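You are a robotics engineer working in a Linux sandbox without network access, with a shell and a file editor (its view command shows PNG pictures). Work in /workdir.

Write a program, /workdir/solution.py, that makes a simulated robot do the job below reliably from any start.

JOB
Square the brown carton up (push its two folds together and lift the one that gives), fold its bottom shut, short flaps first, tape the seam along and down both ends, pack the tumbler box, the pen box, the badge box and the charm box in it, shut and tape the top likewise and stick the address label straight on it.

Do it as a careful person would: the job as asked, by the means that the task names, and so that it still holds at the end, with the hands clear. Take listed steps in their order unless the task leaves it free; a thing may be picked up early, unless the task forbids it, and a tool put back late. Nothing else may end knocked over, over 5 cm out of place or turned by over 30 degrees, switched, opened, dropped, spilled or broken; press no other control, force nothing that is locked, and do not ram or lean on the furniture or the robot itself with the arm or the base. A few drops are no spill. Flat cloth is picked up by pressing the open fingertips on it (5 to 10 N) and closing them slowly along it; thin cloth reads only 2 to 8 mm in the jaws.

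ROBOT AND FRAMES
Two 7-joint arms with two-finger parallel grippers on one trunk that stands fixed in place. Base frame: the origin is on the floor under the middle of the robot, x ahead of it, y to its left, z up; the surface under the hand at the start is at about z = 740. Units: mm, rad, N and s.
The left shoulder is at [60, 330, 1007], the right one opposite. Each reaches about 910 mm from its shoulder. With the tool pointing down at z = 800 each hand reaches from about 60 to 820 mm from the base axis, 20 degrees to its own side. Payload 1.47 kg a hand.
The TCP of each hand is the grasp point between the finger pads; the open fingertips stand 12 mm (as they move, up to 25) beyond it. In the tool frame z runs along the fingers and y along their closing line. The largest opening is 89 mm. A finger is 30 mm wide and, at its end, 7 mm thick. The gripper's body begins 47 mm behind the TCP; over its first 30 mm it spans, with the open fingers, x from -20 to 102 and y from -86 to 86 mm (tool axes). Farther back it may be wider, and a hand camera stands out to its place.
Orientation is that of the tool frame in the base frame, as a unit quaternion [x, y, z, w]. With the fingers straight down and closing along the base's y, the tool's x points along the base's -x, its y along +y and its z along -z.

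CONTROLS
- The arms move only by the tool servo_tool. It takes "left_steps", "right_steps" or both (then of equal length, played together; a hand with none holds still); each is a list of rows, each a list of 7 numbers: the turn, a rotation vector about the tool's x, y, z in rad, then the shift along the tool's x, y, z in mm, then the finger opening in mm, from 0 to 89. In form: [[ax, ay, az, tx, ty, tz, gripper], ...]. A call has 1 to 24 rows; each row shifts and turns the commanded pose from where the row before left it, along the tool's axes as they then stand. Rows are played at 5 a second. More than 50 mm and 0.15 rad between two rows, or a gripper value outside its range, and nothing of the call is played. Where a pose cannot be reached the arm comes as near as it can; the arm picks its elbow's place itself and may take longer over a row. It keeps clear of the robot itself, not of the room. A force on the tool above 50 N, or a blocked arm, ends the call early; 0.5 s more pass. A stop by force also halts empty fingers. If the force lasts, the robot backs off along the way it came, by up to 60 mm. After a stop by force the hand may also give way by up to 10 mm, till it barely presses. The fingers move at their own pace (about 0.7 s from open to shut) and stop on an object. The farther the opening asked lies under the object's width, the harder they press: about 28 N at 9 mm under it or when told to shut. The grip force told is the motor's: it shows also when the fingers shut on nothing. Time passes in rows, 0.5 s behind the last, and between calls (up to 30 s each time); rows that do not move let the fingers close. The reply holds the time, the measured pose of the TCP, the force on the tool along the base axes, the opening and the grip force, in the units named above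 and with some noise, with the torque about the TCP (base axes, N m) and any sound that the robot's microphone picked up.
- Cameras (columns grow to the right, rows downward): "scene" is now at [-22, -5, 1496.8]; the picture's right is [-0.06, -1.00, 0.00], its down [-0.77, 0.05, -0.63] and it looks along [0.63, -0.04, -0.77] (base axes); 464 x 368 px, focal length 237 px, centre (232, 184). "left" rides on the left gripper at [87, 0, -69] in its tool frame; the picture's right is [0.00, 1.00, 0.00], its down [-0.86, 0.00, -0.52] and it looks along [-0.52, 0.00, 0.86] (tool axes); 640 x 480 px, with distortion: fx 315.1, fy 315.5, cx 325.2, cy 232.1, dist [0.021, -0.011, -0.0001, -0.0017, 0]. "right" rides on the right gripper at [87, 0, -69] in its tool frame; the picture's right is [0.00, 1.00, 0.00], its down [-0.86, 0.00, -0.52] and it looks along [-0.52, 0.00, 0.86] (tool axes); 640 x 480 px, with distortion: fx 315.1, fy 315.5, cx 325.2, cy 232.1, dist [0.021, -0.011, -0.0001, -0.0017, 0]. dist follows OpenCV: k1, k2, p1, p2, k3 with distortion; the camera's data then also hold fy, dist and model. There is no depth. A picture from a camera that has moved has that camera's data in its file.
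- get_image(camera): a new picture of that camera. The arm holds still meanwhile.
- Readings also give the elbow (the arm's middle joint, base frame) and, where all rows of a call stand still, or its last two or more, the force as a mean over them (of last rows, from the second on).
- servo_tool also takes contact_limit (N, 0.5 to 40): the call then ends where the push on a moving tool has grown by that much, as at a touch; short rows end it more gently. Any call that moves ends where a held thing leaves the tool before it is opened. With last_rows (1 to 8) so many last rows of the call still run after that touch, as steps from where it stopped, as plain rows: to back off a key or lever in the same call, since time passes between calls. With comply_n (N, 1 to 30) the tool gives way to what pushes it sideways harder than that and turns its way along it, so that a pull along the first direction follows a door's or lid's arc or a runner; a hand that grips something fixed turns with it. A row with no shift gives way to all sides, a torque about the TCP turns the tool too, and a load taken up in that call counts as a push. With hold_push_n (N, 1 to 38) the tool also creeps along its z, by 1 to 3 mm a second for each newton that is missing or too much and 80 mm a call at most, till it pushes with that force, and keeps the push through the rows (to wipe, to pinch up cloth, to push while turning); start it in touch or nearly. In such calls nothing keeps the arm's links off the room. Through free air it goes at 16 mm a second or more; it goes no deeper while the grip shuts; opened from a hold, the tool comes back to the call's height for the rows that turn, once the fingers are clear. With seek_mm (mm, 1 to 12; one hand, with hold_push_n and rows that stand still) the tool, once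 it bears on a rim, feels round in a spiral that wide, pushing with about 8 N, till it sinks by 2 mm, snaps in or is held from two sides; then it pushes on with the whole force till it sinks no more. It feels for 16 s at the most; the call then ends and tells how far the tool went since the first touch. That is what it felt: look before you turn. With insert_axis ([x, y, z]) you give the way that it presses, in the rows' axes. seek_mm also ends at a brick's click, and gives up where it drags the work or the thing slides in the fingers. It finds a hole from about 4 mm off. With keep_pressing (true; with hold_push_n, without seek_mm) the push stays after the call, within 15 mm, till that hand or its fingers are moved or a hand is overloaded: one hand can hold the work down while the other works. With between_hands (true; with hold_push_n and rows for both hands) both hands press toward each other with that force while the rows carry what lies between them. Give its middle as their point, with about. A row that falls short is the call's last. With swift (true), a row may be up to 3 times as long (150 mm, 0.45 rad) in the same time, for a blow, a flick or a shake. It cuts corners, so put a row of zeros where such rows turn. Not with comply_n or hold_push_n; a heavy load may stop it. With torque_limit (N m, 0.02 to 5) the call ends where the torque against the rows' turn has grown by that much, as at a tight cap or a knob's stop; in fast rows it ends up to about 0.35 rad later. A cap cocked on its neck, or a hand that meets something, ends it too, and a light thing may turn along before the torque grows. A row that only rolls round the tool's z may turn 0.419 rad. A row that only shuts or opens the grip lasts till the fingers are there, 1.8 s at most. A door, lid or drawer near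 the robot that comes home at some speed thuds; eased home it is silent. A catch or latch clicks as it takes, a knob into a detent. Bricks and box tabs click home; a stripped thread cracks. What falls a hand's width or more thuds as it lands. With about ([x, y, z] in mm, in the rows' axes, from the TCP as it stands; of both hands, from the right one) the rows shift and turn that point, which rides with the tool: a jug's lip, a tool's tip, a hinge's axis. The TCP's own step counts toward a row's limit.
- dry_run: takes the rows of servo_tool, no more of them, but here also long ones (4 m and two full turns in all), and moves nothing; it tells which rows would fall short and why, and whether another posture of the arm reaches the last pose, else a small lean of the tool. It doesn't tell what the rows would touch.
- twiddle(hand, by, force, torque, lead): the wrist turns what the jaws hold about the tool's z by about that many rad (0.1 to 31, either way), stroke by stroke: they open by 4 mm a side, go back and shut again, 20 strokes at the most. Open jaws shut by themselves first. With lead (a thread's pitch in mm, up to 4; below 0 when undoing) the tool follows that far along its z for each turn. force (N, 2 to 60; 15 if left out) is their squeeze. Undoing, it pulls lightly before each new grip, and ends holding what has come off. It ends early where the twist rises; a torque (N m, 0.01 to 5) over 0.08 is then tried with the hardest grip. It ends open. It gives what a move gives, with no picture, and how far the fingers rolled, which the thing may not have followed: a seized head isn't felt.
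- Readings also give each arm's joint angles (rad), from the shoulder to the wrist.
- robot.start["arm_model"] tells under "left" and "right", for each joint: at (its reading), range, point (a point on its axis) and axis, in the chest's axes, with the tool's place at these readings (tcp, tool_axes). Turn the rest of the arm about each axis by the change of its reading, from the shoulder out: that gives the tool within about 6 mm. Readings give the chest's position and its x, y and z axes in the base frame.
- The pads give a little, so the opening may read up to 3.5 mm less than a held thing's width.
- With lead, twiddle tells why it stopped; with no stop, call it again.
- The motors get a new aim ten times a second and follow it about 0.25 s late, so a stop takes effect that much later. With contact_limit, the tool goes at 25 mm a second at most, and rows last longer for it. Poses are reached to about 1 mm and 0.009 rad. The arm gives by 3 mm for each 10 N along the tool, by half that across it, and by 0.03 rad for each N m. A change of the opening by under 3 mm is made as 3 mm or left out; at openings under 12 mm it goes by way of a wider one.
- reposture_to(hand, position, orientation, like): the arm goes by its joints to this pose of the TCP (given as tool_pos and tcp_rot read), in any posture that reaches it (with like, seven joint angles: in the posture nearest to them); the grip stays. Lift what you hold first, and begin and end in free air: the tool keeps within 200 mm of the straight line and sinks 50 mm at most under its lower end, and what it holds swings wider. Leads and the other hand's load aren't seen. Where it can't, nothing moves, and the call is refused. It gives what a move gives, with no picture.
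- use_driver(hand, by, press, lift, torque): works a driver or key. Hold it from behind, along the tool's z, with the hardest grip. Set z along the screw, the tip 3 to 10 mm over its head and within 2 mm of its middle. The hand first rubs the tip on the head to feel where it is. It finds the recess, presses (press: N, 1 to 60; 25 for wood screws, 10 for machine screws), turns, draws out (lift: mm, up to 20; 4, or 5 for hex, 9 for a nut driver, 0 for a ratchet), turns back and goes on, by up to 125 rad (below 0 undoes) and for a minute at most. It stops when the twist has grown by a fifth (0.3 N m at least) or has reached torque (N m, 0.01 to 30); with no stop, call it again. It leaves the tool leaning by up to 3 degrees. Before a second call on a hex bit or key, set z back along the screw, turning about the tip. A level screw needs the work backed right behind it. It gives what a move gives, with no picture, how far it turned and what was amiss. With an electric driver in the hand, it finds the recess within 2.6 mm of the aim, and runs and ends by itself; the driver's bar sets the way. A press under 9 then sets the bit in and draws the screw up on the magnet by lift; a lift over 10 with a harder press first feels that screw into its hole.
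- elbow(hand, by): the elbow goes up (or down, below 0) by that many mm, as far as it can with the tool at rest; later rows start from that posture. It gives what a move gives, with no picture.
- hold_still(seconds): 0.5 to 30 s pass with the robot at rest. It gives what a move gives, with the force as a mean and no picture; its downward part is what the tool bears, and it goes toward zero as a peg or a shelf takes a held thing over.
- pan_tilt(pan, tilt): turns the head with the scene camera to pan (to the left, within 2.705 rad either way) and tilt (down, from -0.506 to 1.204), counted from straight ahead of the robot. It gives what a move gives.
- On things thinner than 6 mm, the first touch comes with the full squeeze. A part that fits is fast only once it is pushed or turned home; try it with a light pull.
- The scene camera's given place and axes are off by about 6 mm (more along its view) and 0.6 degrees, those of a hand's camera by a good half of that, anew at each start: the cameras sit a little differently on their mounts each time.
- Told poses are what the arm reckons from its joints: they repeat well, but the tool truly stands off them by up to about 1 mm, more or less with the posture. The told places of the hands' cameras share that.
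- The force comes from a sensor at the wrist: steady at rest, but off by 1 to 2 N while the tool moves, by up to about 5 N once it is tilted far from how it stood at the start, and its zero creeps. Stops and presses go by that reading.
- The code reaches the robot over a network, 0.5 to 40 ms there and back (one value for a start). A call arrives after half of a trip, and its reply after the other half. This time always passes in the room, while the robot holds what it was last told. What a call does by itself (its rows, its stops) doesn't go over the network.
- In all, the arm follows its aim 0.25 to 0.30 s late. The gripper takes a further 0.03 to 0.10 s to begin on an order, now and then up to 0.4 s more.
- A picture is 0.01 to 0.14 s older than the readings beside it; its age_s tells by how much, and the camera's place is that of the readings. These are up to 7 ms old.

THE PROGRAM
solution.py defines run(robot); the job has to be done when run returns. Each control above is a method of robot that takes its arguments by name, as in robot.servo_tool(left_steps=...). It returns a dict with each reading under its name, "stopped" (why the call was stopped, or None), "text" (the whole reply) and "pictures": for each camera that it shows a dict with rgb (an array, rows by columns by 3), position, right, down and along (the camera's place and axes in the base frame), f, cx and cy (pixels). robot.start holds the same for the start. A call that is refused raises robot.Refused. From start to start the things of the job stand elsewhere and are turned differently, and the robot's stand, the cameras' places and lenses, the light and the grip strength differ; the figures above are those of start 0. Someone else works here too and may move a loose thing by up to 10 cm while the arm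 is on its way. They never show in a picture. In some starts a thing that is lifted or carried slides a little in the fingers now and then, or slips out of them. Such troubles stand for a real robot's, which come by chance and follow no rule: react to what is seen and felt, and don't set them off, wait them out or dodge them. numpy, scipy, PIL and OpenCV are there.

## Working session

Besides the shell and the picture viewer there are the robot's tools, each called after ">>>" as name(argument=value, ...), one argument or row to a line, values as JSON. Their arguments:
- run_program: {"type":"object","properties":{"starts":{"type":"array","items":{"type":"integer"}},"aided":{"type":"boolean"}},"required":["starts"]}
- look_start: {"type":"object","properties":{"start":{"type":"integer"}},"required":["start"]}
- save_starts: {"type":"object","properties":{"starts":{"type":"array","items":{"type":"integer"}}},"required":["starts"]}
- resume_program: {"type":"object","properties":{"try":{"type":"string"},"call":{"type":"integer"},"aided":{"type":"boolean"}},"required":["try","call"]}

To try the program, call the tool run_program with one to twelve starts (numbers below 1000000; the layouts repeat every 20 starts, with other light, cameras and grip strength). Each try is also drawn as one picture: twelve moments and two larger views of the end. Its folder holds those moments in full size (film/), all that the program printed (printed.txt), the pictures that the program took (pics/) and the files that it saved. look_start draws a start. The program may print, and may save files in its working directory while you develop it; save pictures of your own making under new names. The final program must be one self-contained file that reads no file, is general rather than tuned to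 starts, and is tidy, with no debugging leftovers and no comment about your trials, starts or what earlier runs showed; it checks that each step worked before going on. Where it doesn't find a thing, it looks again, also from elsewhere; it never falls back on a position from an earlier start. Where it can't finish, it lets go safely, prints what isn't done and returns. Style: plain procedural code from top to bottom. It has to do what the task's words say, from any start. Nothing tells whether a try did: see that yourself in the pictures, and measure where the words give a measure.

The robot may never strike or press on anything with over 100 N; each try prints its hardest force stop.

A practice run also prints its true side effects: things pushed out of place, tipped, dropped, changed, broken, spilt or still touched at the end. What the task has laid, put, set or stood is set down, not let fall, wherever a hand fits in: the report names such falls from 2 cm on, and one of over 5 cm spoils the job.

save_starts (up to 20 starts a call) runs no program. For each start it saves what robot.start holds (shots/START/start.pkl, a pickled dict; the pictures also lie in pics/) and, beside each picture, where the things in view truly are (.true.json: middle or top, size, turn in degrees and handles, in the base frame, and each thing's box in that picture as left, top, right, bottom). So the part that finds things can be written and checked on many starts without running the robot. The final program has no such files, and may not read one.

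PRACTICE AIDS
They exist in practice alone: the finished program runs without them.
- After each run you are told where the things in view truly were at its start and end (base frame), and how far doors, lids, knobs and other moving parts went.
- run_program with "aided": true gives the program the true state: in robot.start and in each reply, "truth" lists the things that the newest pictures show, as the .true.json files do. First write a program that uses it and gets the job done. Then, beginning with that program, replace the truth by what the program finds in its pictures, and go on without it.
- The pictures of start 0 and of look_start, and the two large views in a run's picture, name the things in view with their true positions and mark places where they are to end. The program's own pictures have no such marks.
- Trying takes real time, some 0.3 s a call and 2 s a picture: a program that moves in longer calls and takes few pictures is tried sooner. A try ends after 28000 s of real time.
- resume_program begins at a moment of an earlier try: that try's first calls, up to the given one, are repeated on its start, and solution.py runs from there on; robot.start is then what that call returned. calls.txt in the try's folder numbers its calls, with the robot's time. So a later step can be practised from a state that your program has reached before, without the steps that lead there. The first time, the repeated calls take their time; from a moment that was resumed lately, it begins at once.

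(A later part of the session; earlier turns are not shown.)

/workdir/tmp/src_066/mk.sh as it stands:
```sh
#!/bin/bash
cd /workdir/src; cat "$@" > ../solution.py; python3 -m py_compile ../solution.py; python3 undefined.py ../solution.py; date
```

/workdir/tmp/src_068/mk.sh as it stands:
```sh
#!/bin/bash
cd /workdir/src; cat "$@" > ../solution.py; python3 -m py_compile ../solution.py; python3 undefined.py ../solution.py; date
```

```bash
cd /workdir/src; ./mk.sh p[1-8]_*.py; python3 undefined.py ../solution.py x; awk 'length > 140' ../solution.py | wc -l; wc -l ../solution.py; grep -n -i "truth\|open(\|pickle\|debug\|start [0-9]\|trial\|\.save\|imwrite" ../solution.py; cp -r /workdir/src /workdir/tmp/src_071; cp ../solution.py ../tmp/solution_071.py; cat p7_label.py; cat p2_vision.py | head -60
```

```text
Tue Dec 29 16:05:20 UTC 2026
unused ['run']
0
2044 ../solution.py


# ---------------------------------------------------------------- the label

PINCHING_POSTURE = np.array([0.8, 0.6, -0.2, 2.3, -2.4, 1.3, 1.5])       # the wrist above the level hand


def pinch_pose(tips, pointing, pitch, camera_side, opening):
    """The jaws one above the other, with the fingers pointing that way and down by pitch."""
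    axes = frame(heading(pointing) * cos(pitch) - Z * sin(pitch), heading(pointing + 90 * camera_side))
    return tips - 25 * axes[:, 2], axes, opening


def laying_pose(camera_side, height, pitch, back=0, opening=0):
    return pinch_pose(in_carton(42 + back, 41, UPRIGHT + height), things['carton']['turn'] - 180, pitch, camera_side, opening)


def take_label():
    """Pinches the end of the label that stands out over its block; gives the side on which the camera then is."""
    for _ in range(4):
        find('label block')
        stand = things['label block']
        pointing = wrap(stand['turn'], 180)
        end = stand['at'] + 90 * Z - 42 * heading(pointing)
        paths = {side: [pinch_pose(end - back * heading(pointing), pointing, 0, side, 24) for back in (50, 0)] for side in (-1, 1)}
        sides = [side for side in paths if clearance(paths[side], others('label block')) > 10 and reachable('left', paths[side])]
        if not sides:
            break
        ready, pinch = paths[sides[0]]
        make_way('left', ready)
        take_posture('left', ready, PINCHING_POSTURE)
        if travel('left', ready, pinch) or go('left', pinch, step=10, contact_limit=6):
            back_off('left', shifted(aim('left'), -30 * heading(pointing)))
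            continue
        set_jaws('left', 0)
        go('left', opened(shifted(pinch, 50 * Z), 0), step=5)
        state['load']['left'] = np.array([[x, y, 125] for x in (-38, 38) for y in (-50, 50)])
        return sides[0]
    raise RuntimeError('the label could not be taken')


def label_is_on_block():
    stand = things['label block']
    view = look('left', stand['at'] + 90 * Z, 280, 25)
    top_face = silhouette(view, [(cuboid((50, 60, 0), foot=90), 1)], stand['at'], stand['turn'])
    return cv2.mean(view['value'], top_face)[0] > 0.65


def label_on_carton():
    """Where the label lies on the carton, seen from above, or None."""
    view = look('right', in_carton(0, 0, UPRIGHT), 280)
    top_face, label = ([(cuboid((*size, 0), foot=UPRIGHT - TABLE), 1)] for size in ((LENGTH - 4, WIDTH - 4), LABEL))
    view['value'] *= silhouette(view, top_face, things['carton']['at'], things['carton']['turn'])      # the table is white too
    found = match(view, 'label', [label], in_carton(0, 41, TABLE), [things['carton']['turn']])
    return found if found['seen'] > 0.3 and gaps(found['at'][None] + Z, [things['carton']])[0] < 0 else None


def lay_label(side):
    """Lowers the label till its free end lies on the carton. The right hand holds that down while the jaws are drawn off."""
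    hold = tips_on(in_carton(-28, 41, UPRIGHT), Z, pitched(-heading(things['carton']['turn']), 45), 14)
    make_way('left', laying_pose(side, 100, 38))
    insist(travel('left', laying_pose(side, 100, 38), laying_pose(side, 16, 38), laying_pose(side, 16, 42, 50)))
    insist(go('left', laying_pose(side, 16, 38), step=8))
    insist(travel('right', shifted(hold, 80 * Z), hold) or go('right', shifted(hold, 15 * Z), step=20))
    bear_down('right', shifted(hold, -3 * Z), 12)
    go('left', laying_pose(side, 17, 42, 0, 10))
    go('left', laying_pose(side, 17, 42, 50, 10), step=5)
    state['load']['left'] = ()
    for hand in HANDS:
        back_off(hand, shifted(aim(hand), 80 * Z))


def rub_label(label):
    """Presses it on all over, from its middle outward."""
    lengthwise = heading(things['carton']['turn'] + wrap(label['turn'] - things['carton']['turn'], 180))
    poses = [tips_on(point(label['at'] + along * lengthwise, UPRIGHT), Z, pitched(lengthwise, 65), opening)
             for opening in (14, 50) for along in (0, -24, -48, 24, 48)]
    make_way('left', *poses)
    insist(travel('left', shifted(poses[0], 15 * Z), *poses))
    for pose in poses:
        insist(go('left', shifted(pose, 15 * Z)))
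        bear_down('left', shifted(pose, -3 * Z), 9)
        back_off('left', shifted(pose, 15 * Z))
    back_off('left', shifted(aim('left'), 80 * Z))


def stick_label():
    side = take_label()
    for _ in range(3):
        lay_label(side)
        label = label_on_carton()
        if label:
            rub_label(label)
            label = label_on_carton()
            if not label or abs(wrap(label['turn'] - things['carton']['turn'], 90)) > 6:
                raise RuntimeError('the label does not lie straight on the carton')
            return
        if label_is_on_block():     # otherwise it still clings to a finger, and is laid again
            side = take_label()
    raise RuntimeError('the label did not stay on the carton')


# ---------------------------------------------------------------- pictures

# Hue, hue tolerance and least and most saturation, after white balance.
COLOURS = {'carton': (32, 9, 0.27, 0.57), 'tape': (30, 9, 0.6, 0.9), 'gun': (217, 14, 0.3, 1),
           'tumbler box': (179, 14, 0.3, 1), 'pen box': (334, 20, 0.16, 0.7), 'badge box': (50, 8, 0.42, 1),
           'charm box': (267, 18, 0.2, 1)}
CAMERA_AT = np.array([87, 0, -69])


def white_of(camera, rgb):
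    """The colour of the table, the brightest large thing in view; its tint is that of most of the camera's pictures."""
    pixels = rgb.reshape(-1, 3).astype(float)
    weakest = pixels.min(1)
    low, high = np.percentile(weakest, [75, 95])
    white = np.median(pixels[(weakest >= low) & (weakest <= high)], 0)
    state['tints'][camera].append(unit(white))
    return np.median(state['tints'][camera], 0) * np.linalg.norm(white)


def picture(camera):
    shot = state['robot'].get_image(camera=camera)['pictures'][camera]
    lens = np.array([[shot['f'], 0, shot['cx']], [0, shot.get('fy', shot['f']), shot['cy']], [0, 0, 1]])
    rgb = cv2.undistort(shot['rgb'], lens, np.array(shot.get('dist', np.zeros(5)), float))
    rgb = cv2.GaussianBlur((rgb / white_of(camera, shot['rgb'])).astype(np.float32), (0, 0), 0.7)
    hue, saturation, value = cv2.split(cv2.cvtColor(rgb, cv2.COLOR_RGB2HSV))
    error = measured(camera)[1] @ state['camera_error'][camera] if camera in HANDS else 0
    return {'place': np.array(shot['position'], float) - error, 'hue': hue, 'saturation': saturation, 'value': value,
            'matrix': lens @ np.array([shot['right'], shot['down'], shot['along']], float)}


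def project(view, points):
    image = (np.asarray(points, float) - view['place']) @ view['matrix'].T
    return image[..., :2] / np.maximum(image[..., 2:], 20)


def back_project(view, columns, rows, height):
    """The x and y at which these pixels show that height."""
    rays = np.linalg.solve(view['matrix'], [columns, rows, np.ones_like(rows)])
    return view['place'][:2, None] + rays[:2] * (height - view['place'][2]) / np.minimum(rays[2], -1e-6)


def sample(view, image, points):
    """The values of an image where these points show in it; 0 outside."""
    pixels = project(view, points).astype(np.float32).reshape(-1, np.shape(points)[-2], 2)
    return cv2.remap(image.astype(np.float32), pixels, None, cv2.INTER_LINEAR).reshape(np.shape(points)[:-1])


def coloured(view, name):
    hue, tolerance, least, most = COLOURS[name]
    return ((abs(wrap(view['hue'] - hue)) < tolerance) & (view['saturation'] > least) & (view['saturation'] < most)
            & (view['value'] > 0.14))


def plain(view):
    return (view['saturation'] < 0.13) & (view['value'] > 0.42)


def evidence_of(view, name):
```

>>> run_program(
  starts=[1013,1014,1015,1016,1017,1018,1019,1020,1021,1022,1023,1024],
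)

```text
start 1013: the program ran to its end; ended at 1221 s after 603 calls; force stops 0; side effects: none; picture: runs/071_start1013/film.png
truly, at the start (base frame, mm): brown carton middle [361.0, -217.0, 742.0], turned -73.0 degrees; tumbler box middle [532.0, 9.0, 768.0], turned -126.0 degrees; brown carton inside top [318.0, -230.0, 828.0], turned -73.0 degrees; pen box middle [588.0, -178.0, 752.0], turned -82.0 degrees; badge box middle [543.0, 208.0, 755.0], turned 110.0 degrees; charm box middle [317.0, 68.0, 752.0], turned -20.0 degrees; address label middle [670.0, 49.0, 830.0], turned -90.0 degrees; brown carton left wall middle [350.0, -183.0, 749.0], turned to 2.0 degrees (shut 90.0, open 0.0); brown carton back wall middle [411.0, -379.0, 752.0], turned to 178.0 degrees (shut 90.0, open 0.0); brown carton front bottom flap middle [271.0, -245.0, 742.0], turned to 0.0 degrees (shut 90.0, open 0.0); brown carton left bottom flap middle [264.0, -210.0, 749.0], turned to 0.0 degrees (shut 90.0, open 0.0); brown carton back bottom flap middle [321.0, -407.0, 752.0], turned to 0.0 degrees (shut 90.0, open 0.0); brown carton front top flap middle [450.0, -189.0, 742.0], turned to 0.0 degrees (shut 90.0, open 0.0); brown carton left top flap middle [436.0, -157.0, 749.0], turned to 0.0 degrees (shut 90.0, open 0.0); brown carton back top flap middle [500.0, -352.0, 752.0], turned to 0.0 degrees (shut 90.0, open 0.0); label block middle [670.0, 49.0, 785.0], turned -90.0 degrees
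truly, at the end (base frame, mm): brown carton middle [579.0, -190.0, 792.0], turned -62.0 degrees; address label middle [536.0, -205.0, 845.0], turned -152.0 degrees; blue tape gun middle [592.0, -646.0, 769.0], turned 4.0 degrees; brown carton back wall middle [426.0, -272.0, 792.0], turned to 90.3 degrees (shut 90.0, open 0.0); brown carton back top flap middle [464.0, -252.0, 843.0], turned to 90.1 degrees (shut 90.0, open 0.0)
truly, parts that move: brown carton left wall turns from 90 (shut) to 0 (open) degrees: 2 at the start, 2 to 131.3 on the way, 89.7 at the end; brown carton back wall turns from 90 (shut) to 0 (open) degrees: 178 at the start, 48.7 to 178 on the way, 90.3 at the end; brown carton front bottom flap turns from 90 (shut) to 0 (open) degrees: 0 at the start, 0 to 90.3 on the way, 90 at the end; brown carton left bottom flap turns from 90 (shut) to 0 (open) degrees: 0 at the start, 0 to 108.5 on the way, 89.7 at the end; brown carton back bottom flap turns from 90 (shut) to 0 (open) degrees: 0 at the start, 0 to 90.3 on the way, 90 at the end; brown carton front top flap turns from 90 (shut) to 0 (open) degrees: 0 at the start, 0 to 90.3 on the way, 90.2 at the end; brown carton left top flap turns from 90 (shut) to 0 (open) degrees: 0 at the start, 0 to 108.4 on the way, 89.9 at the end; brown carton back top flap turns from 90 (shut) to 0 (open) degrees: 0 at the start, 0 to 90.3 on the way, 90.1 at the end
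The carton is packed, taped and labelled.

start 1014: the program ran to its end; ended at 1218 s after 622 calls; force stops 0; side effects: none; picture: runs/071_start1014/film.png
truly, at the start (base frame, mm): brown carton middle [606.0, -194.0, 742.0], turned -78.0 degrees; tumbler box middle [556.0, 203.0, 768.0], turned -163.0 degrees; brown carton inside top [562.0, -203.0, 828.0], turned -78.0 degrees; pen box middle [615.0, 22.0, 752.0], turned -1.0 degrees; badge box middle [474.0, 50.0, 755.0], turned 110.0 degrees; charm box middle [748.0, 191.0, 752.0], turned -9.0 degrees; address label middle [800.0, 75.0, 830.0], turned -90.0 degrees; brown carton left bottom flap middle [510.0, -178.0, 749.0], turned to 0.0 degrees (shut 90.0, open 0.0); brown carton front bottom flap middle [514.0, -214.0, 742.0], turned to 0.0 degrees (shut 90.0, open 0.0); brown carton left wall middle [599.0, -160.0, 749.0], turned to 2.0 degrees (shut 90.0, open 0.0); brown carton back bottom flap middle [549.0, -380.0, 752.0], turned to 0.0 degrees (shut 90.0, open 0.0); brown carton back wall middle [641.0, -361.0, 752.0], turned to 178.0 degrees (shut 90.0, open 0.0); brown carton left top flap middle [687.0, -141.0, 749.0], turned to 0.0 degrees (shut 90.0, open 0.0); brown carton front top flap middle [698.0, -175.0, 742.0], turned to 0.0 degrees (shut 90.0, open 0.0); brown carton back top flap middle [733.0, -341.0, 752.0], turned to 0.0 degrees (shut 90.0, open 0.0)
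truly, at the end (base frame, mm): brown carton middle [597.0, -182.0, 792.0], turned -61.0 degrees; address label middle [547.0, -199.0, 845.0], turned -150.0 degrees; brown carton back wall middle [445.0, -266.0, 792.0], turned to 90.3 degrees (shut 90.0, open 0.0); blue tape gun middle [624.0, -594.0, 769.0], turned 11.0 degrees; brown carton back top flap middle [483.0, -245.0, 843.0], turned to 90.1 degrees (shut 90.0, open 0.0)
truly, parts that move: brown carton left bottom flap turns from 90 (shut) to 0 (open) degrees: 0 at the start, 0 to 105.6 on the way, 89.7 at the end; brown carton front bottom flap turns from 90 (shut) to 0 (open) degrees: 0 at the start, -0.1 to 90.3 on the way, 90 at the end; brown carton left wall turns from 90 (shut) to 0 (open) degrees: 2 at the start, 2 to 131.4 on the way, 89.7 at the end; brown carton back bottom flap turns from 90 (shut) to 0 (open) degrees: 0 at the start, 0 to 90.3 on the way, 90 at the end; brown carton back wall turns from 90 (shut) to 0 (open) degrees: 178 at the start, 48.6 to 178 on the way, 90.3 at the end; brown carton left top flap turns from 90 (shut) to 0 (open) degrees: 0 at the start, 0 to 105.1 on the way, 89.9 at the end; brown carton front top flap turns from 90 (shut) to 0 (open) degrees: 0 at the start, 0 to 90.3 on the way, 90.2 at the end; brown carton back top flap turns from 90 (shut) to 0 (open) degrees: 0 at the start, 0 to 90.3 on the way, 90.1 at the end
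The carton is packed, taped and labelled.

start 1015: the program ran to its end; ended at 1078 s after 538 calls; force stops 0; side effects: none; picture: runs/071_start1015/film.png
truly, at the start (base frame, mm): brown carton middle [440.0, -110.0, 742.0], turned -90.0 degrees; tumbler box middle [503.0, 305.0, 768.0], turned 122.0 degrees; brown carton inside top [395.0, -110.0, 828.0], turned -90.0 degrees; pen box middle [465.0, 72.0, 752.0], turned -1.0 degrees; badge box middle [363.0, 142.0, 755.0], turned 26.0 degrees; charm box middle [518.0, 150.0, 752.0], turned 2.0 degrees; address label middle [650.0, 125.0, 830.0], turned -90.0 degrees; brown carton back top flap middle [534.0, -280.0, 752.0], turned to 0.0 degrees (shut 90.0, open 0.0); brown carton back wall middle [440.0, -280.0, 752.0], turned to 178.0 degrees (shut 90.0, open 0.0); brown carton front top flap middle [534.0, -110.0, 742.0], turned to 0.0 degrees (shut 90.0, open 0.0); brown carton left top flap middle [530.0, -75.0, 749.0], turned to 0.0 degrees (shut 90.0, open 0.0); brown carton left wall middle [440.0, -75.0, 749.0], turned to 2.0 degrees (shut 90.0, open 0.0); brown carton back bottom flap middle [346.0, -280.0, 752.0], turned to 0.0 degrees (shut 90.0, open 0.0); brown carton front bottom flap middle [346.0, -110.0, 742.0], turned to 0.0 degrees (shut 90.0, open 0.0); brown carton left bottom flap middle [350.0, -75.0, 749.0], turned to 0.0 degrees (shut 90.0, open 0.0); leaflet middle [829.0, -195.0, 873.0], turned -90.0 degrees
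truly, at the end (base frame, mm): brown carton middle [577.0, -193.0, 792.0], turned -61.0 degrees; address label middle [539.0, -214.0, 845.0], turned -152.0 degrees; blue tape gun middle [480.0, -540.0, 769.0], turned 10.0 degrees; brown carton back wall middle [426.0, -278.0, 792.0], turned to 90.2 degrees (shut 90.0, open 0.0); brown carton back top flap middle [463.0, -257.0, 843.0], turned to 90.1 degrees (shut 90.0, open 0.0)
truly, parts that move: brown carton back top flap turns from 90 (shut) to 0 (open) degrees: 0 at the start, 0 to 90.3 on the way, 90.1 at the end; brown carton back wall turns from 90 (shut) to 0 (open) degrees: 178 at the start, 49 to 178 on the way, 90.2 at the end; brown carton front top flap turns from 90 (shut) to 0 (open) degrees: 0 at the start, 0 to 90.3 on the way, 90.2 at the end; brown carton left top flap turns from 90 (shut) to 0 (open) degrees: 0 at the start, 0 to 104.5 on the way, 89.9 at the end; brown carton left wall turns from 90 (shut) to 0 (open) degrees: 2 at the start, 2 to 131 on the way, 89.8 at the end; brown carton back bottom flap turns from 90 (shut) to 0 (open) degrees: 0 at the start, 0 to 90.3 on the way, 90 at the end; brown carton front bottom flap turns from 90 (shut) to 0 (open) degrees: 0 at the start, 0 to 90.3 on the way, 90 at the end; brown carton left bottom flap turns from 90 (shut) to 0 (open) degrees: 0 at the start, 0 to 107.6 on the way, 89.7 at the end
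The carton is packed, taped and labelled.

start 1016: the program ran to its end; ended at 1329 s after 658 calls; force stops 0; side effects: none; picture: runs/071_start1016/film.png
truly, at the start (base frame, mm): brown carton middle [531.0, -226.0, 742.0], turned -91.0 degrees; tumbler box middle [559.0, 215.0, 768.0], turned 29.0 degrees; brown carton inside top [486.0, -225.0, 828.0], turned -91.0 degrees; pen box middle [436.0, 18.0, 752.0], turned -93.0 degrees; badge box middle [570.0, -39.0, 755.0], turned 84.0 degrees; charm box middle [715.0, -77.0, 752.0], turned 153.0 degrees; address label middle [703.0, 60.0, 830.0], turned -94.0 degrees; brown carton left bottom flap middle [442.0, -188.0, 749.0], turned to 0.0 degrees (shut 90.0, open 0.0); brown carton front bottom flap middle [437.0, -223.0, 742.0], turned to 0.0 degrees (shut 90.0, open 0.0); brown carton back bottom flap middle [433.0, -393.0, 752.0], turned to 0.0 degrees (shut 90.0, open 0.0); brown carton left wall middle [532.0, -190.0, 749.0], turned to 2.0 degrees (shut 90.0, open 0.0); label block middle [703.0, 60.0, 785.0], turned -94.0 degrees; brown carton back wall middle [527.0, -395.0, 752.0], turned to 178.0 degrees (shut 90.0, open 0.0); brown carton left top flap middle [622.0, -193.0, 749.0], turned to 0.0 degrees (shut 90.0, open 0.0); brown carton front top flap middle [625.0, -228.0, 742.0], turned to 0.0 degrees (shut 90.0, open 0.0); brown carton back top flap middle [621.0, -398.0, 752.0], turned to 0.0 degrees (shut 90.0, open 0.0)
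truly, at the end (base frame, mm): brown carton middle [579.0, -192.0, 792.0], turned -61.0 degrees; address label middle [535.0, -218.0, 845.0], turned -151.0 degrees; blue tape gun middle [601.0, -602.0, 769.0], turned 21.0 degrees; brown carton back wall middle [428.0, -278.0, 792.0], turned to 90.5 degrees (shut 90.0, open 0.0); brown carton back top flap middle [466.0, -257.0, 843.0], turned to 90.1 degrees (shut 90.0, open 0.0)
truly, parts that move: brown carton left bottom flap turns from 90 (shut) to 0 (open) degrees: 0 at the start, 0 to 106.7 on the way, 89.7 at the end; brown carton front bottom flap turns from 90 (shut) to 0 (open) degrees: 0 at the start, 0 to 90.3 on the way, 90 at the end; brown carton back bottom flap turns from 90 (shut) to 0 (open) degrees: 0 at the start, 0 to 90.3 on the way, 90 at the end; brown carton left wall turns from 90 (shut) to 0 (open) degrees: 2 at the start, 2 to 130.9 on the way, 89.5 at the end; brown carton back wall turns from 90 (shut) to 0 (open) degrees: 178 at the start, 49.1 to 178 on the way, 90.5 at the end; brown carton left top flap turns from 90 (shut) to 0 (open) degrees: 0 at the start, 0 to 105.4 on the way, 89.9 at the end; brown carton front top flap turns from 90 (shut) to 0 (open) degrees: 0 at the start, 0 to 90.3 on the way, 90.2 at the end; brown carton back top flap turns from 90 (shut) to 0 (open) degrees: 0 at the start, 0 to 90.3 on the way, 90.1 at the end
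A stroke of tape was broken off: a move was stopped: stopped in row 5 (right hand): the held thing left the tool; the commanded pose is now the measured one.
The carton is packed, taped and labelled.

start 1017: the program ran to its end; ended at 1088 s after 545 calls; force stops 0; side effects: none; picture: runs/071_start1017/film.png
truly, at the start (base frame, mm): brown carton middle [417.0, -217.0, 742.0], turned -69.0 degrees; tumbler box middle [385.0, 177.0, 768.0], turned 120.0 degrees; brown carton inside top [376.0, -233.0, 828.0], turned -69.0 degrees; pen box middle [550.0, 62.0, 752.0], turned -54.0 degrees; badge box middle [659.0, -174.0, 755.0], turned -19.0 degrees; charm box middle [745.0, 165.0, 752.0], turned -92.0 degrees; address label middle [700.0, 25.0, 830.0], turned -90.0 degrees; label block middle [700.0, 25.0, 785.0], turned -90.0 degrees; brown carton left top flap middle [489.0, -152.0, 749.0], turned to 0.0 degrees (shut 90.0, open 0.0); brown carton left wall middle [405.0, -184.0, 749.0], turned to 2.0 degrees (shut 90.0, open 0.0); brown carton left bottom flap middle [321.0, -216.0, 749.0], turned to 0.0 degrees (shut 90.0, open 0.0); brown carton front bottom flap middle [330.0, -250.0, 742.0], turned to 0.0 degrees (shut 90.0, open 0.0); brown carton back wall middle [478.0, -375.0, 752.0], turned to 178.0 degrees (shut 90.0, open 0.0); brown carton back bottom flap middle [391.0, -409.0, 752.0], turned to 0.0 degrees (shut 90.0, open 0.0); brown carton front top flap middle [505.0, -183.0, 742.0], turned to 0.0 degrees (shut 90.0, open 0.0); brown carton back top flap middle [566.0, -341.0, 752.0], turned to 0.0 degrees (shut 90.0, open 0.0)
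truly, at the end (base frame, mm): brown carton middle [578.0, -196.0, 792.0], turned -62.0 degrees; address label middle [534.0, -219.0, 845.0], turned -152.0 degrees; blue tape gun middle [526.0, -666.0, 769.0], turned -13.0 degrees; brown carton back wall middle [425.0, -278.0, 792.0], turned to 90.2 degrees (shut 90.0, open 0.0); brown carton back top flap middle [464.0, -257.0, 843.0], turned to 90.1 degrees (shut 90.0, open 0.0)
truly, parts that move: brown carton left top flap turns from 90 (shut) to 0 (open) degrees: 0 at the start, 0 to 107 on the way, 90 at the end; brown carton left wall turns from 90 (shut) to 0 (open) degrees: 2 at the start, 2 to 131.1 on the way, 89.8 at the end; brown carton left bottom flap turns from 90 (shut) to 0 (open) degrees: 0 at the start, 0 to 108.4 on the way, 89.7 at the end; brown carton front bottom flap turns from 90 (shut) to 0 (open) degrees: 0 at the start, 0 to 90.3 on the way, 90 at the end; brown carton back wall turns from 90 (shut) to 0 (open) degrees: 178 at the start, 48.9 to 178 on the way, 90.2 at the end; brown carton back bottom flap turns from 90 (shut) to 0 (open) degrees: 0 at the start, 0 to 90.3 on the way, 90 at the end; brown carton front top flap turns from 90 (shut) to 0 (open) degrees: 0 at the start, -0.8 to 90.3 on the way, 90.2 at the end; brown carton back top flap turns from 90 (shut) to 0 (open) degrees: 0 at the start, 0 to 90.3 on the way, 90.1 at the end
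The carton is packed, taped and labelled.

start 1018: the program ran to its end; ended at 1260 s after 615 calls; force stops 0; side effects: none; picture: runs/071_start1018/film.png
truly, at the start (base frame, mm): brown carton middle [601.0, -108.0, 742.0], turned -68.0 degrees; tumbler box middle [532.0, 254.0, 768.0], turned 177.0 degrees; brown carton inside top [560.0, -125.0, 828.0], turned -68.0 degrees; pen box middle [529.0, 57.0, 752.0], turned 1.0 degrees; badge box middle [779.0, 246.0, 755.0], turned -36.0 degrees; charm box middle [590.0, 148.0, 752.0], turned -179.0 degrees; address label middle [856.0, 118.0, 830.0], turned -93.0 degrees; brown carton left bottom flap middle [505.0, -109.0, 749.0], turned to 0.0 degrees (shut 90.0, open 0.0); brown carton front bottom flap middle [514.0, -143.0, 742.0], turned to 0.0 degrees (shut 90.0, open 0.0); brown carton left wall middle [588.0, -75.0, 749.0], turned to 2.0 degrees (shut 90.0, open 0.0); brown carton back bottom flap middle [577.0, -301.0, 752.0], turned to 0.0 degrees (shut 90.0, open 0.0); brown carton back wall middle [664.0, -266.0, 752.0], turned to 178.0 degrees (shut 90.0, open 0.0); brown carton left top flap middle [672.0, -42.0, 749.0], turned to 0.0 degrees (shut 90.0, open 0.0); brown carton front top flap middle [689.0, -73.0, 742.0], turned to 0.0 degrees (shut 90.0, open 0.0); brown carton back top flap middle [751.0, -231.0, 752.0], turned to 0.0 degrees (shut 90.0, open 0.0)
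truly, at the end (base frame, mm): brown carton middle [603.0, -145.0, 792.0], turned -61.0 degrees; address label middle [558.0, -166.0, 845.0], turned -150.0 degrees; brown carton back wall middle [451.0, -230.0, 792.0], turned to 90.3 degrees (shut 90.0, open 0.0); brown carton back top flap middle [489.0, -209.0, 843.0], turned to 90.1 degrees (shut 90.0, open 0.0)
truly, parts that move: brown carton left bottom flap turns from 90 (shut) to 0 (open) degrees: 0 at the start, 0 to 104.1 on the way, 89.7 at the end; brown carton front bottom flap turns from 90 (shut) to 0 (open) degrees: 0 at the start, 0 to 90.3 on the way, 90 at the end; brown carton left wall turns from 90 (shut) to 0 (open) degrees: 2 at the start, 2 to 130.4 on the way, 89.7 at the end; brown carton back bottom flap turns from 90 (shut) to 0 (open) degrees: 0 at the start, 0 to 90.3 on the way, 90 at the end; brown carton back wall turns from 90 (shut) to 0 (open) degrees: 178 at the start, 49.6 to 178 on the way, 90.3 at the end; brown carton left top flap turns from 90 (shut) to 0 (open) degrees: 0 at the start, 0 to 104.5 on the way, 89.9 at the end; brown carton front top flap turns from 90 (shut) to 0 (open) degrees: 0 at the start, -0.2 to 90.3 on the way, 90.2 at the end; brown carton back top flap turns from 90 (shut) to 0 (open) degrees: 0 at the start, -0.2 to 90.3 on the way, 90.1 at the end
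The carton is packed, taped and labelled.

start 1019: the program ran to its end; ended at 1420 s after 716 calls; force stops 0; side effects: none; picture: runs/071_start1019/film.png
truly, at the start (base frame, mm): brown carton middle [555.0, -161.0, 742.0], turned -84.0 degrees; tumbler box middle [757.0, 235.0, 768.0], turned 64.0 degrees; brown carton inside top [510.0, -165.0, 828.0], turned -84.0 degrees; pen box middle [598.0, 72.0, 752.0], turned 101.0 degrees; badge box middle [464.0, 167.0, 755.0], turned -157.0 degrees; charm box middle [549.0, 285.0, 752.0], turned -144.0 degrees; address label middle [706.0, 63.0, 830.0], turned -107.0 degrees; brown carton back wall middle [573.0, -329.0, 752.0], turned to 178.0 degrees (shut 90.0, open 0.0); brown carton back bottom flap middle [480.0, -340.0, 752.0], turned to 0.0 degrees (shut 90.0, open 0.0); brown carton back top flap middle [666.0, -319.0, 752.0], turned to 0.0 degrees (shut 90.0, open 0.0); brown carton left wall middle [551.0, -126.0, 749.0], turned to 2.0 degrees (shut 90.0, open 0.0); brown carton front bottom flap middle [461.0, -171.0, 742.0], turned to 0.0 degrees (shut 90.0, open 0.0); brown carton front top flap middle [648.0, -150.0, 742.0], turned to 0.0 degrees (shut 90.0, open 0.0); brown carton left bottom flap middle [461.0, -135.0, 749.0], turned to 0.0 degrees (shut 90.0, open 0.0); brown carton left top flap middle [640.0, -116.0, 749.0], turned to 0.0 degrees (shut 90.0, open 0.0); label block middle [706.0, 63.0, 785.0], turned -107.0 degrees
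truly, at the end (base frame, mm): brown carton middle [593.0, -181.0, 792.0], turned -60.0 degrees; address label middle [549.0, -198.0, 845.0], turned -148.0 degrees; brown carton back wall middle [443.0, -269.0, 792.0], turned to 90.1 degrees (shut 90.0, open 0.0); brown carton back top flap middle [481.0, -247.0, 843.0], turned to 90.1 degrees (shut 90.0, open 0.0)
truly, parts that move: brown carton back wall turns from 90 (shut) to 0 (open) degrees: 178 at the start, 49.4 to 178 on the way, 90.1 at the end; brown carton back bottom flap turns from 90 (shut) to 0 (open) degrees: 0 at the start, 0 to 90.3 on the way, 90 at the end; brown carton back top flap turns from 90 (shut) to 0 (open) degrees: 0 at the start, 0 to 90.3 on the way, 90.1 at the end; brown carton left wall turns from 90 (shut) to 0 (open) degrees: 2 at the start, 2 to 130.6 on the way, 89.9 at the end; brown carton front bottom flap turns from 90 (shut) to 0 (open) degrees: 0 at the start, 0 to 90.3 on the way, 90 at the end; brown carton front top flap turns from 90 (shut) to 0 (open) degrees: 0 at the start, 0 to 90.3 on the way, 90.2 at the end; brown carton left bottom flap turns from 90 (shut) to 0 (open) degrees: 0 at the start, 0 to 105.2 on the way, 89.7 at the end; brown carton left top flap turns from 90 (shut) to 0 (open) degrees: 0 at the start, 0 to 104.7 on the way, 89.9 at the end
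A stroke of tape was broken off: a move was stopped: stopped in row 3 (right hand): the held thing left the tool; the commanded pose is now the measured one.
The carton is packed, taped and labelled.

start 1020: the program ran to its end; ended at 1302 s after 666 calls; force stops 0; side effects: none; picture: runs/071_start1020/film.png
truly, at the start (base frame, mm): brown carton middle [440.0, -160.0, 742.0], turned -90.0 degrees; tumbler box middle [538.0, 242.0, 768.0], turned -148.0 degrees; brown carton inside top [395.0, -160.0, 828.0], turned -90.0 degrees; pen box middle [388.0, 87.0, 752.0], turned -77.0 degrees; badge box middle [618.0, -77.0, 755.0], turned 21.0 degrees; charm box middle [511.0, 8.0, 752.0], turned 122.0 degrees; address label middle [650.0, 75.0, 830.0], turned -90.0 degrees; brown carton left wall middle [440.0, -125.0, 749.0], turned to 2.0 degrees (shut 90.0, open 0.0); brown carton left bottom flap middle [350.0, -125.0, 749.0], turned to 0.0 degrees (shut 90.0, open 0.0); brown carton front bottom flap middle [346.0, -160.0, 742.0], turned to 0.0 degrees (shut 90.0, open 0.0); label block middle [650.0, 75.0, 785.0], turned -90.0 degrees; brown carton back wall middle [440.0, -330.0, 752.0], turned to 178.0 degrees (shut 90.0, open 0.0); brown carton left top flap middle [530.0, -125.0, 749.0], turned to 0.0 degrees (shut 90.0, open 0.0); brown carton front top flap middle [534.0, -160.0, 742.0], turned to 0.0 degrees (shut 90.0, open 0.0); brown carton back bottom flap middle [346.0, -330.0, 752.0], turned to 0.0 degrees (shut 90.0, open 0.0); brown carton back top flap middle [534.0, -330.0, 752.0], turned to 0.0 degrees (shut 90.0, open 0.0)
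truly, at the end (base frame, mm): brown carton middle [580.0, -191.0, 792.0], turned -63.0 degrees; address label middle [544.0, -209.0, 845.0], turned -152.0 degrees; blue tape gun middle [476.0, -593.0, 769.0], turned 9.0 degrees; brown carton back wall middle [426.0, -272.0, 792.0], turned to 90.7 degrees (shut 90.0, open 0.0); brown carton back top flap middle [465.0, -252.0, 843.0], turned to 90.1 degrees (shut 90.0, open 0.0)
truly, parts that move: brown carton left wall turns from 90 (shut) to 0 (open) degrees: 2 at the start, 2 to 132.3 on the way, 89.3 at the end; brown carton left bottom flap turns from 90 (shut) to 0 (open) degrees: 0 at the start, 0 to 107.7 on the way, 89.7 at the end; brown carton front bottom flap turns from 90 (shut) to 0 (open) degrees: 0 at the start, -0.1 to 90.3 on the way, 90 at the end; brown carton back wall turns from 90 (shut) to 0 (open) degrees: 178 at the start, 47.7 to 178 on the way, 90.7 at the end; brown carton left top flap turns from 90 (shut) to 0 (open) degrees: 0 at the start, 0 to 104.8 on the way, 89.9 at the end; brown carton front top flap turns from 90 (shut) to 0 (open) degrees: 0 at the start, -0.6 to 90.3 on the way, 90.2 at the end; brown carton back bottom flap turns from 90 (shut) to 0 (open) degrees: 0 at the start, 0 to 90.3 on the way, 90 at the end; brown carton back top flap turns from 90 (shut) to 0 (open) degrees: 0 at the start, 0 to 90.3 on the way, 90.1 at the end
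The carton is packed, taped and labelled.

start 1021: the program ran to its end; ended at 1177 s after 579 calls; force stops 0; side effects: none; picture: runs/071_start1021/film.png
truly, at the start (base frame, mm): brown carton middle [527.0, -199.0, 742.0], turned -64.0 degrees; tumbler box middle [748.0, 216.0, 768.0], turned 11.0 degrees; brown carton inside top [487.0, -218.0, 828.0], turned -64.0 degrees; pen box middle [584.0, 7.0, 752.0], turned -172.0 degrees; badge box middle [719.0, -64.0, 755.0], turned 0.0 degrees; charm box middle [506.0, 130.0, 752.0], turned 2.0 degrees; address label middle [731.0, 95.0, 830.0], turned -93.0 degrees; brown carton left bottom flap middle [431.0, -206.0, 749.0], turned to 0.0 degrees (shut 90.0, open 0.0); brown carton front bottom flap middle [442.0, -240.0, 742.0], turned to 0.0 degrees (shut 90.0, open 0.0); brown carton left wall middle [512.0, -167.0, 749.0], turned to 2.0 degrees (shut 90.0, open 0.0); brown carton back bottom flap middle [516.0, -393.0, 752.0], turned to 0.0 degrees (shut 90.0, open 0.0); label block middle [731.0, 95.0, 785.0], turned -93.0 degrees; brown carton back wall middle [600.0, -352.0, 752.0], turned to 178.0 degrees (shut 90.0, open 0.0); brown carton left top flap middle [593.0, -129.0, 749.0], turned to 0.0 degrees (shut 90.0, open 0.0); brown carton front top flap middle [612.0, -159.0, 742.0], turned to 0.0 degrees (shut 90.0, open 0.0); brown carton back top flap middle [685.0, -312.0, 752.0], turned to 0.0 degrees (shut 90.0, open 0.0)
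truly, at the end (base frame, mm): brown carton middle [576.0, -172.0, 792.0], turned -61.0 degrees; address label middle [530.0, -189.0, 845.0], turned -150.0 degrees; blue tape gun middle [613.0, -548.0, 769.0], turned 12.0 degrees; brown carton back wall middle [425.0, -258.0, 792.0], turned to 90.2 degrees (shut 90.0, open 0.0); brown carton back top flap middle [463.0, -237.0, 843.0], turned to 90.1 degrees (shut 90.0, open 0.0)
truly, parts that move: brown carton left bottom flap turns from 90 (shut) to 0 (open) degrees: 0 at the start, 0 to 103.7 on the way, 89.7 at the end; brown carton front bottom flap turns from 90 (shut) to 0 (open) degrees: 0 at the start, -0.1 to 90.3 on the way, 90 at the end; brown carton left wall turns from 90 (shut) to 0 (open) degrees: 2 at the start, 2 to 131.7 on the way, 89.8 at the end; brown carton back bottom flap turns from 90 (shut) to 0 (open) degrees: 0 at the start, 0 to 90.3 on the way, 90 at the end; brown carton back wall turns from 90 (shut) to 0 (open) degrees: 178 at the start, 48.3 to 178 on the way, 90.2 at the end; brown carton left top flap turns from 90 (shut) to 0 (open) degrees: 0 at the start, 0 to 105 on the way, 89.9 at the end; brown carton front top flap turns from 90 (shut) to 0 (open) degrees: 0 at the start, 0 to 90.3 on the way, 90.2 at the end; brown carton back top flap turns from 90 (shut) to 0 (open) degrees: 0 at the start, 0 to 90.3 on the way, 90.1 at the end
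The carton is packed, taped and labelled.

start 1022: the program ran to its end; ended at 1133 s after 566 calls; force stops 0; side effects: none; picture: runs/071_start1022/film.png
truly, at the start (base frame, mm): tumbler box middle [634.0, 247.0, 768.0], turned 172.0 degrees; brown carton inside top [334.0, -154.0, 828.0], turned -80.0 degrees; pen box middle [684.0, 108.0, 752.0], turned 92.0 degrees; badge box middle [381.0, 69.0, 755.0], turned -114.0 degrees; charm box middle [569.0, -4.0, 752.0], turned -94.0 degrees; address label middle [569.0, 124.0, 830.0], turned -101.0 degrees; brown carton back wall middle [407.0, -313.0, 752.0], turned to 178.0 degrees (shut 90.0, open 0.0); brown carton back top flap middle [499.0, -297.0, 752.0], turned to 0.0 degrees (shut 90.0, open 0.0); brown carton left wall middle [371.0, -112.0, 749.0], turned to 2.0 degrees (shut 90.0, open 0.0); brown carton back bottom flap middle [314.0, -330.0, 752.0], turned to 0.0 degrees (shut 90.0, open 0.0); brown carton front top flap middle [470.0, -130.0, 742.0], turned to 0.0 degrees (shut 90.0, open 0.0); brown carton left top flap middle [460.0, -96.0, 749.0], turned to 0.0 degrees (shut 90.0, open 0.0); brown carton front bottom flap middle [285.0, -162.0, 742.0], turned to 0.0 degrees (shut 90.0, open 0.0); brown carton left bottom flap middle [283.0, -127.0, 749.0], turned to 0.0 degrees (shut 90.0, open 0.0); leaflet middle [747.0, -208.0, 873.0], turned -85.0 degrees; blue tape gun middle [536.0, -523.0, 769.0], turned -5.0 degrees
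truly, at the end (base frame, mm): brown carton middle [546.0, -157.0, 792.0], turned -60.0 degrees; address label middle [500.0, -177.0, 845.0], turned -150.0 degrees; blue tape gun middle [538.0, -524.0, 769.0], turned -5.0 degrees; brown carton back wall middle [396.0, -244.0, 792.0], turned to 90.4 degrees (shut 90.0, open 0.0); brown carton back top flap middle [433.0, -223.0, 843.0], turned to 90.1 degrees (shut 90.0, open 0.0)
truly, parts that move: brown carton back wall turns from 90 (shut) to 0 (open) degrees: 178 at the start, 49.1 to 178 on the way, 90.4 at the end; brown carton back top flap turns from 90 (shut) to 0 (open) degrees: 0 at the start, 0 to 90.3 on the way, 90.1 at the end; brown carton left wall turns from 90 (shut) to 0 (open) degrees: 2 at the start, 2 to 130.9 on the way, 89.6 at the end; brown carton back bottom flap turns from 90 (shut) to 0 (open) degrees: 0 at the start, 0 to 90.3 on the way, 90 at the end; brown carton front top flap turns from 90 (shut) to 0 (open) degrees: 0 at the start, -0.1 to 90.3 on the way, 90.2 at the end; brown carton left top flap turns from 90 (shut) to 0 (open) degrees: 0 at the start, 0 to 104.3 on the way, 89.9 at the end; brown carton front bottom flap turns from 90 (shut) to 0 (open) degrees: 0 at the start, 0 to 90.3 on the way, 90 at the end; brown carton left bottom flap turns from 90 (shut) to 0 (open) degrees: 0 at the start, 0 to 105.5 on the way, 89.7 at the end
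The carton is packed, taped and labelled.

start 1023: the program ran to its end; ended at 1605 s after 771 calls; force stops 0; side effects: none; picture: runs/071_start1023/film.png
truly, at the start (base frame, mm): brown carton middle [521.0, -339.0, 742.0], turned -9.0 degrees; tumbler box middle [607.0, 192.0, 768.0], turned 175.0 degrees; brown carton inside top [514.0, -383.0, 828.0], turned -9.0 degrees; pen box middle [525.0, -37.0, 752.0], turned -20.0 degrees; badge box middle [538.0, 88.0, 755.0], turned 104.0 degrees; charm box middle [678.0, -153.0, 752.0], turned -145.0 degrees; address label middle [705.0, 17.0, 830.0], turned -108.0 degrees; brown carton left wall middle [486.0, -334.0, 749.0], turned to 2.0 degrees (shut 90.0, open 0.0); brown carton left top flap middle [500.0, -245.0, 749.0], turned to 0.0 degrees (shut 90.0, open 0.0); label block middle [705.0, 17.0, 785.0], turned -108.0 degrees; brown carton left bottom flap middle [472.0, -423.0, 749.0], turned to 0.0 degrees (shut 90.0, open 0.0); brown carton front top flap middle [536.0, -247.0, 742.0], turned to 0.0 degrees (shut 90.0, open 0.0); brown carton front bottom flap middle [506.0, -432.0, 742.0], turned to 0.0 degrees (shut 90.0, open 0.0)
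truly, at the end (base frame, mm): brown carton middle [565.0, -199.0, 792.0], turned -62.0 degrees; address label middle [530.0, -212.0, 845.0], turned -151.0 degrees; brown carton back top flap middle [449.0, -260.0, 843.0], turned to 90.1 degrees (shut 90.0, open 0.0); brown carton back wall middle [411.0, -280.0, 792.0], turned to 90.2 degrees (shut 90.0, open 0.0); brown carton front top flap middle [527.0, -219.0, 843.0], turned to 90.2 degrees (shut 90.0, open 0.0)
truly, parts that move: brown carton left wall turns from 90 (shut) to 0 (open) degrees: 2 at the start, 2 to 131.1 on the way, 89.8 at the end; brown carton left top flap turns from 90 (shut) to 0 (open) degrees: 0 at the start, 0 to 105 on the way, 89.9 at the end; brown carton left bottom flap turns from 90 (shut) to 0 (open) degrees: 0 at the start, 0 to 105.7 on the way, 89.7 at the end; brown carton front top flap turns from 90 (shut) to 0 (open) degrees: 0 at the start, -0.5 to 90.3 on the way, 90.2 at the end; brown carton front bottom flap turns from 90 (shut) to 0 (open) degrees: 0 at the start, 0 to 90.3 on the way, 90 at the end; brown carton back bottom flap turns from 90 (shut) to 0 (open) degrees: 0 at the start, 0 to 90.3 on the way, 90 at the end; brown carton back wall turns from 90 (shut) to 0 (open) degrees: 178 at the start, 48.9 to 178 on the way, 90.2 at the end; brown carton back top flap turns from 90 (shut) to 0 (open) degrees: 0 at the start, -0.1 to 90.3 on the way, 90.1 at the end
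A stroke of tape was broken off: no tape comes off the roll.
The carton is packed, taped and labelled.

start 1024: the program ran to its end; ended at 442 s after 213 calls; force stops 0; side effects: oc gun on the floor; picture: runs/071_start1024/film.png
truly, at the start (base frame, mm): brown carton middle [556.0, -238.0, 742.0], turned -100.0 degrees; tumbler box middle [509.0, 186.0, 768.0], turned 118.0 degrees; brown carton inside top [512.0, -230.0, 828.0], turned -100.0 degrees; pen box middle [490.0, -43.0, 752.0], turned -174.0 degrees; badge box middle [646.0, 131.0, 755.0], turned -60.0 degrees; charm box middle [632.0, 43.0, 752.0], turned -25.0 degrees; address label middle [750.0, 25.0, 830.0], turned -90.0 degrees; brown carton left bottom flap middle [474.0, -187.0, 749.0], turned to 0.0 degrees (shut 90.0, open 0.0); brown carton front bottom flap middle [463.0, -221.0, 742.0], turned to 0.0 degrees (shut 90.0, open 0.0); label block middle [750.0, 25.0, 785.0], turned -90.0 degrees; brown carton left wall middle [562.0, -204.0, 749.0], turned to 2.0 degrees (shut 90.0, open 0.0); brown carton back bottom flap middle [433.0, -388.0, 752.0], turned to 0.0 degrees (shut 90.0, open 0.0)
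truly, at the end (base frame, mm): brown carton middle [488.0, -115.0, 876.0], turned -74.0 degrees; tumbler box middle [509.0, 186.0, 768.0], turned 118.0 degrees; pen box middle [522.0, 50.0, 752.0], turned 9.0 degrees; badge box middle [652.0, 146.0, 755.0], turned -54.0 degrees; charm box middle [666.0, 81.0, 752.0], turned -5.0 degrees; address label middle [750.0, 25.0, 830.0], turned -90.0 degrees
truly, parts that move: brown carton left bottom flap turns from 90 (shut) to 0 (open) degrees: 0 at the start, 0 to 105 on the way, 87.5 at the end; brown carton front bottom flap turns from 90 (shut) to 0 (open) degrees: 0 at the start, 0 to 90.3 on the way, 52.1 at the end; brown carton left wall turns from 90 (shut) to 0 (open) degrees: 2 at the start, 2 to 131 on the way, 89.9 at the end; brown carton back bottom flap turns from 90 (shut) to 0 (open) degrees: 0 at the start, 0 to 90.3 on the way, 52 at the end; brown carton back wall turns from 90 (shut) to 0 (open) degrees: 178 at the start, 49 to 178 on the way, 90.1 at the end; brown carton back top flap turns from 90 (shut) to 0 (open) degrees: 0 at the start, -0.2 to 1.9 on the way, 0.8 at the end; brown carton right top flap turns from 90 (shut) to 0 (open) degrees: -0 at the start, -0 to 2.5 on the way, 1.3 at the end; brown carton right wall turns from 90 (shut) to 0 (open) degrees: 2 at the start, 2 to 92.9 on the way, 89.9 at the end
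A stroke of tape was broken off: a move was stopped: stopped in row 3 (right hand): the force on the tool changed by as much as was asked; the commanded pose now lies on the row's line, as far along as the tool got.
The tape gun is not back in its place: the gun was not found.
Stopped: the gun was not found. Not done: taping the bottom, turning the carton over, packing the boxes, folding the top, taping the top, sticking the label on.
```

View /workdir/runs/071_start1024/film.png

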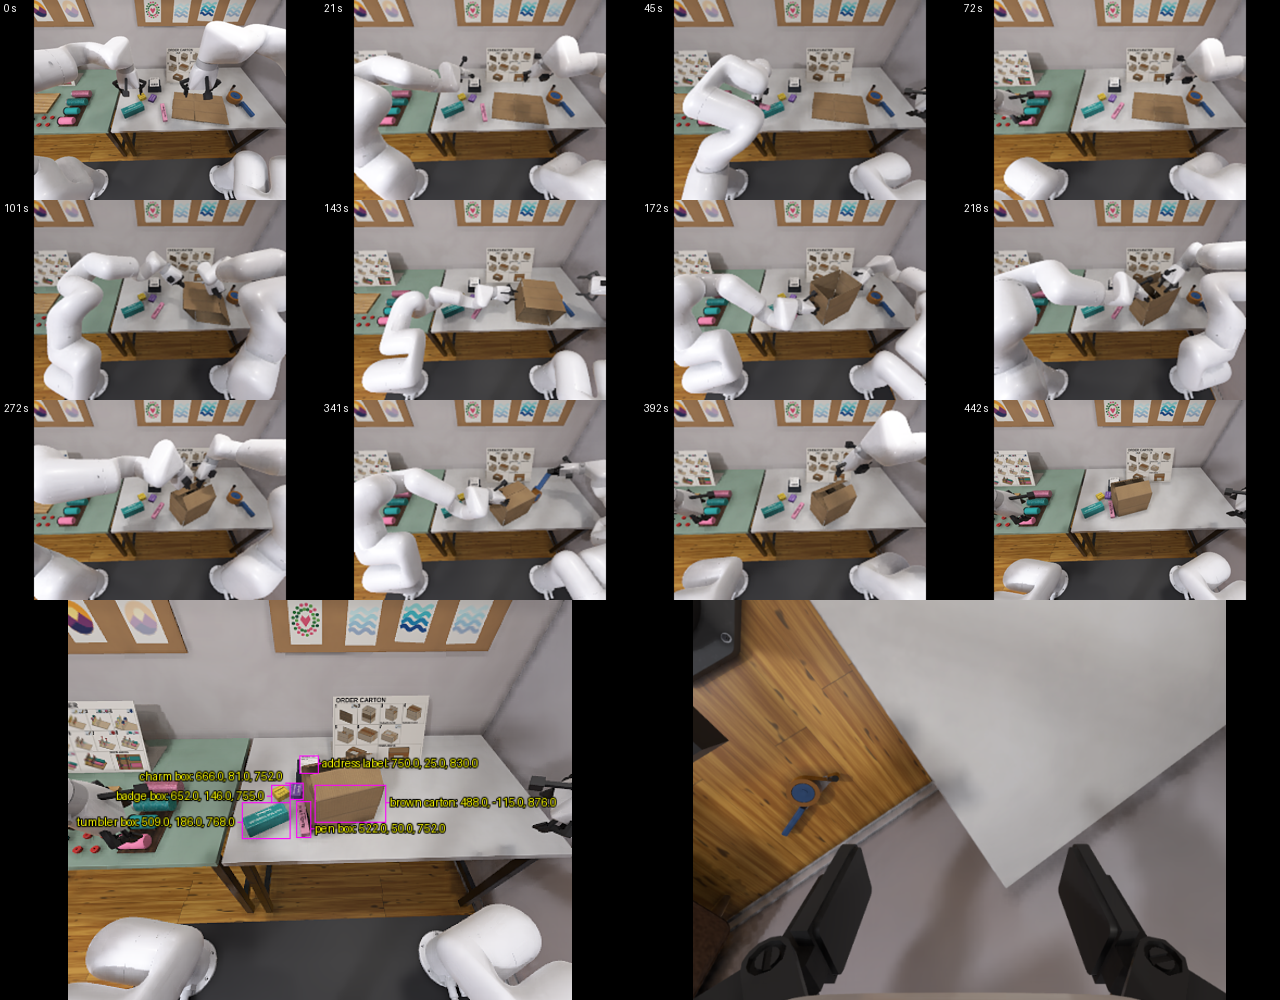

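```bash
cd /workdir/runs/071_start1024; ls; sed -n '118,185p' calls.txt | cut -c1-130
```

```text
calls.txt
film
film.png
pics
printed.txt
solution.py
118 279.6 s hold_still
119 280.6 s servo_tool
120 282.4 s servo_tool
121 286.3 s servo_tool
122 288.7 s servo_tool
123 288.7 s get_image
124 292.0 s servo_tool
125 292.8 s servo_tool
126 295.1 s reposture_to
127 295.9 s servo_tool
128 296.0 s dry_run
129 296.8 s elbow
130 301.4 s servo_tool
131 302.4 s servo_tool
132 303.1 s servo_tool
133 303.9 s servo_tool
134 304.6 s servo_tool
135 307.9 s servo_tool
136 307.9 s get_image
137 313.0 s reposture_to
138 314.7 s servo_tool
139 314.8 s dry_run
140 314.8 s get_image
141 316.3 s servo_tool
142 319.3 s servo_tool
143 320.4 s servo_tool
144 322.4 s servo_tool
145 325.3 s servo_tool
146 329.1 s reposture_to
147 331.5 s servo_tool
148 333.2 s elbow
149 334.2 s hold_still
150 336.8 s servo_tool
151 341.1 s servo_tool
152 342.4 s servo_tool
153 343.2 s servo_tool
154 345.4 s servo_tool
155 349.3 s servo_tool
156 352.6 s reposture_to
157 355.8 s servo_tool
158 355.9 s dry_run
159 358.4 s servo_tool
160 359.6 s servo_tool
161 360.6 s servo_tool
162 361.9 s servo_tool
163 363.9 s servo_tool
164 364.6 s servo_tool
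165 369.3 s servo_tool
166 369.3 s get_image
167 370.9 s get_image
168 374.3 s servo_tool
169 374.3 s get_image
170 376.4 s servo_tool
171 376.4 s get_image
172 379.0 s servo_tool
173 379.1 s get_image
174 381.9 s servo_tool
175 383.9 s servo_tool
176 383.9 s get_image
177 386.9 s servo_tool
178 386.9 s get_image
179 388.9 s servo_tool
180 389.0 s get_image
181 392.4 s servo_tool
182 392.4 s get_image
183 396.3 s servo_tool
184 397.9 s servo_tool
185 400.8 s reposture_to
```

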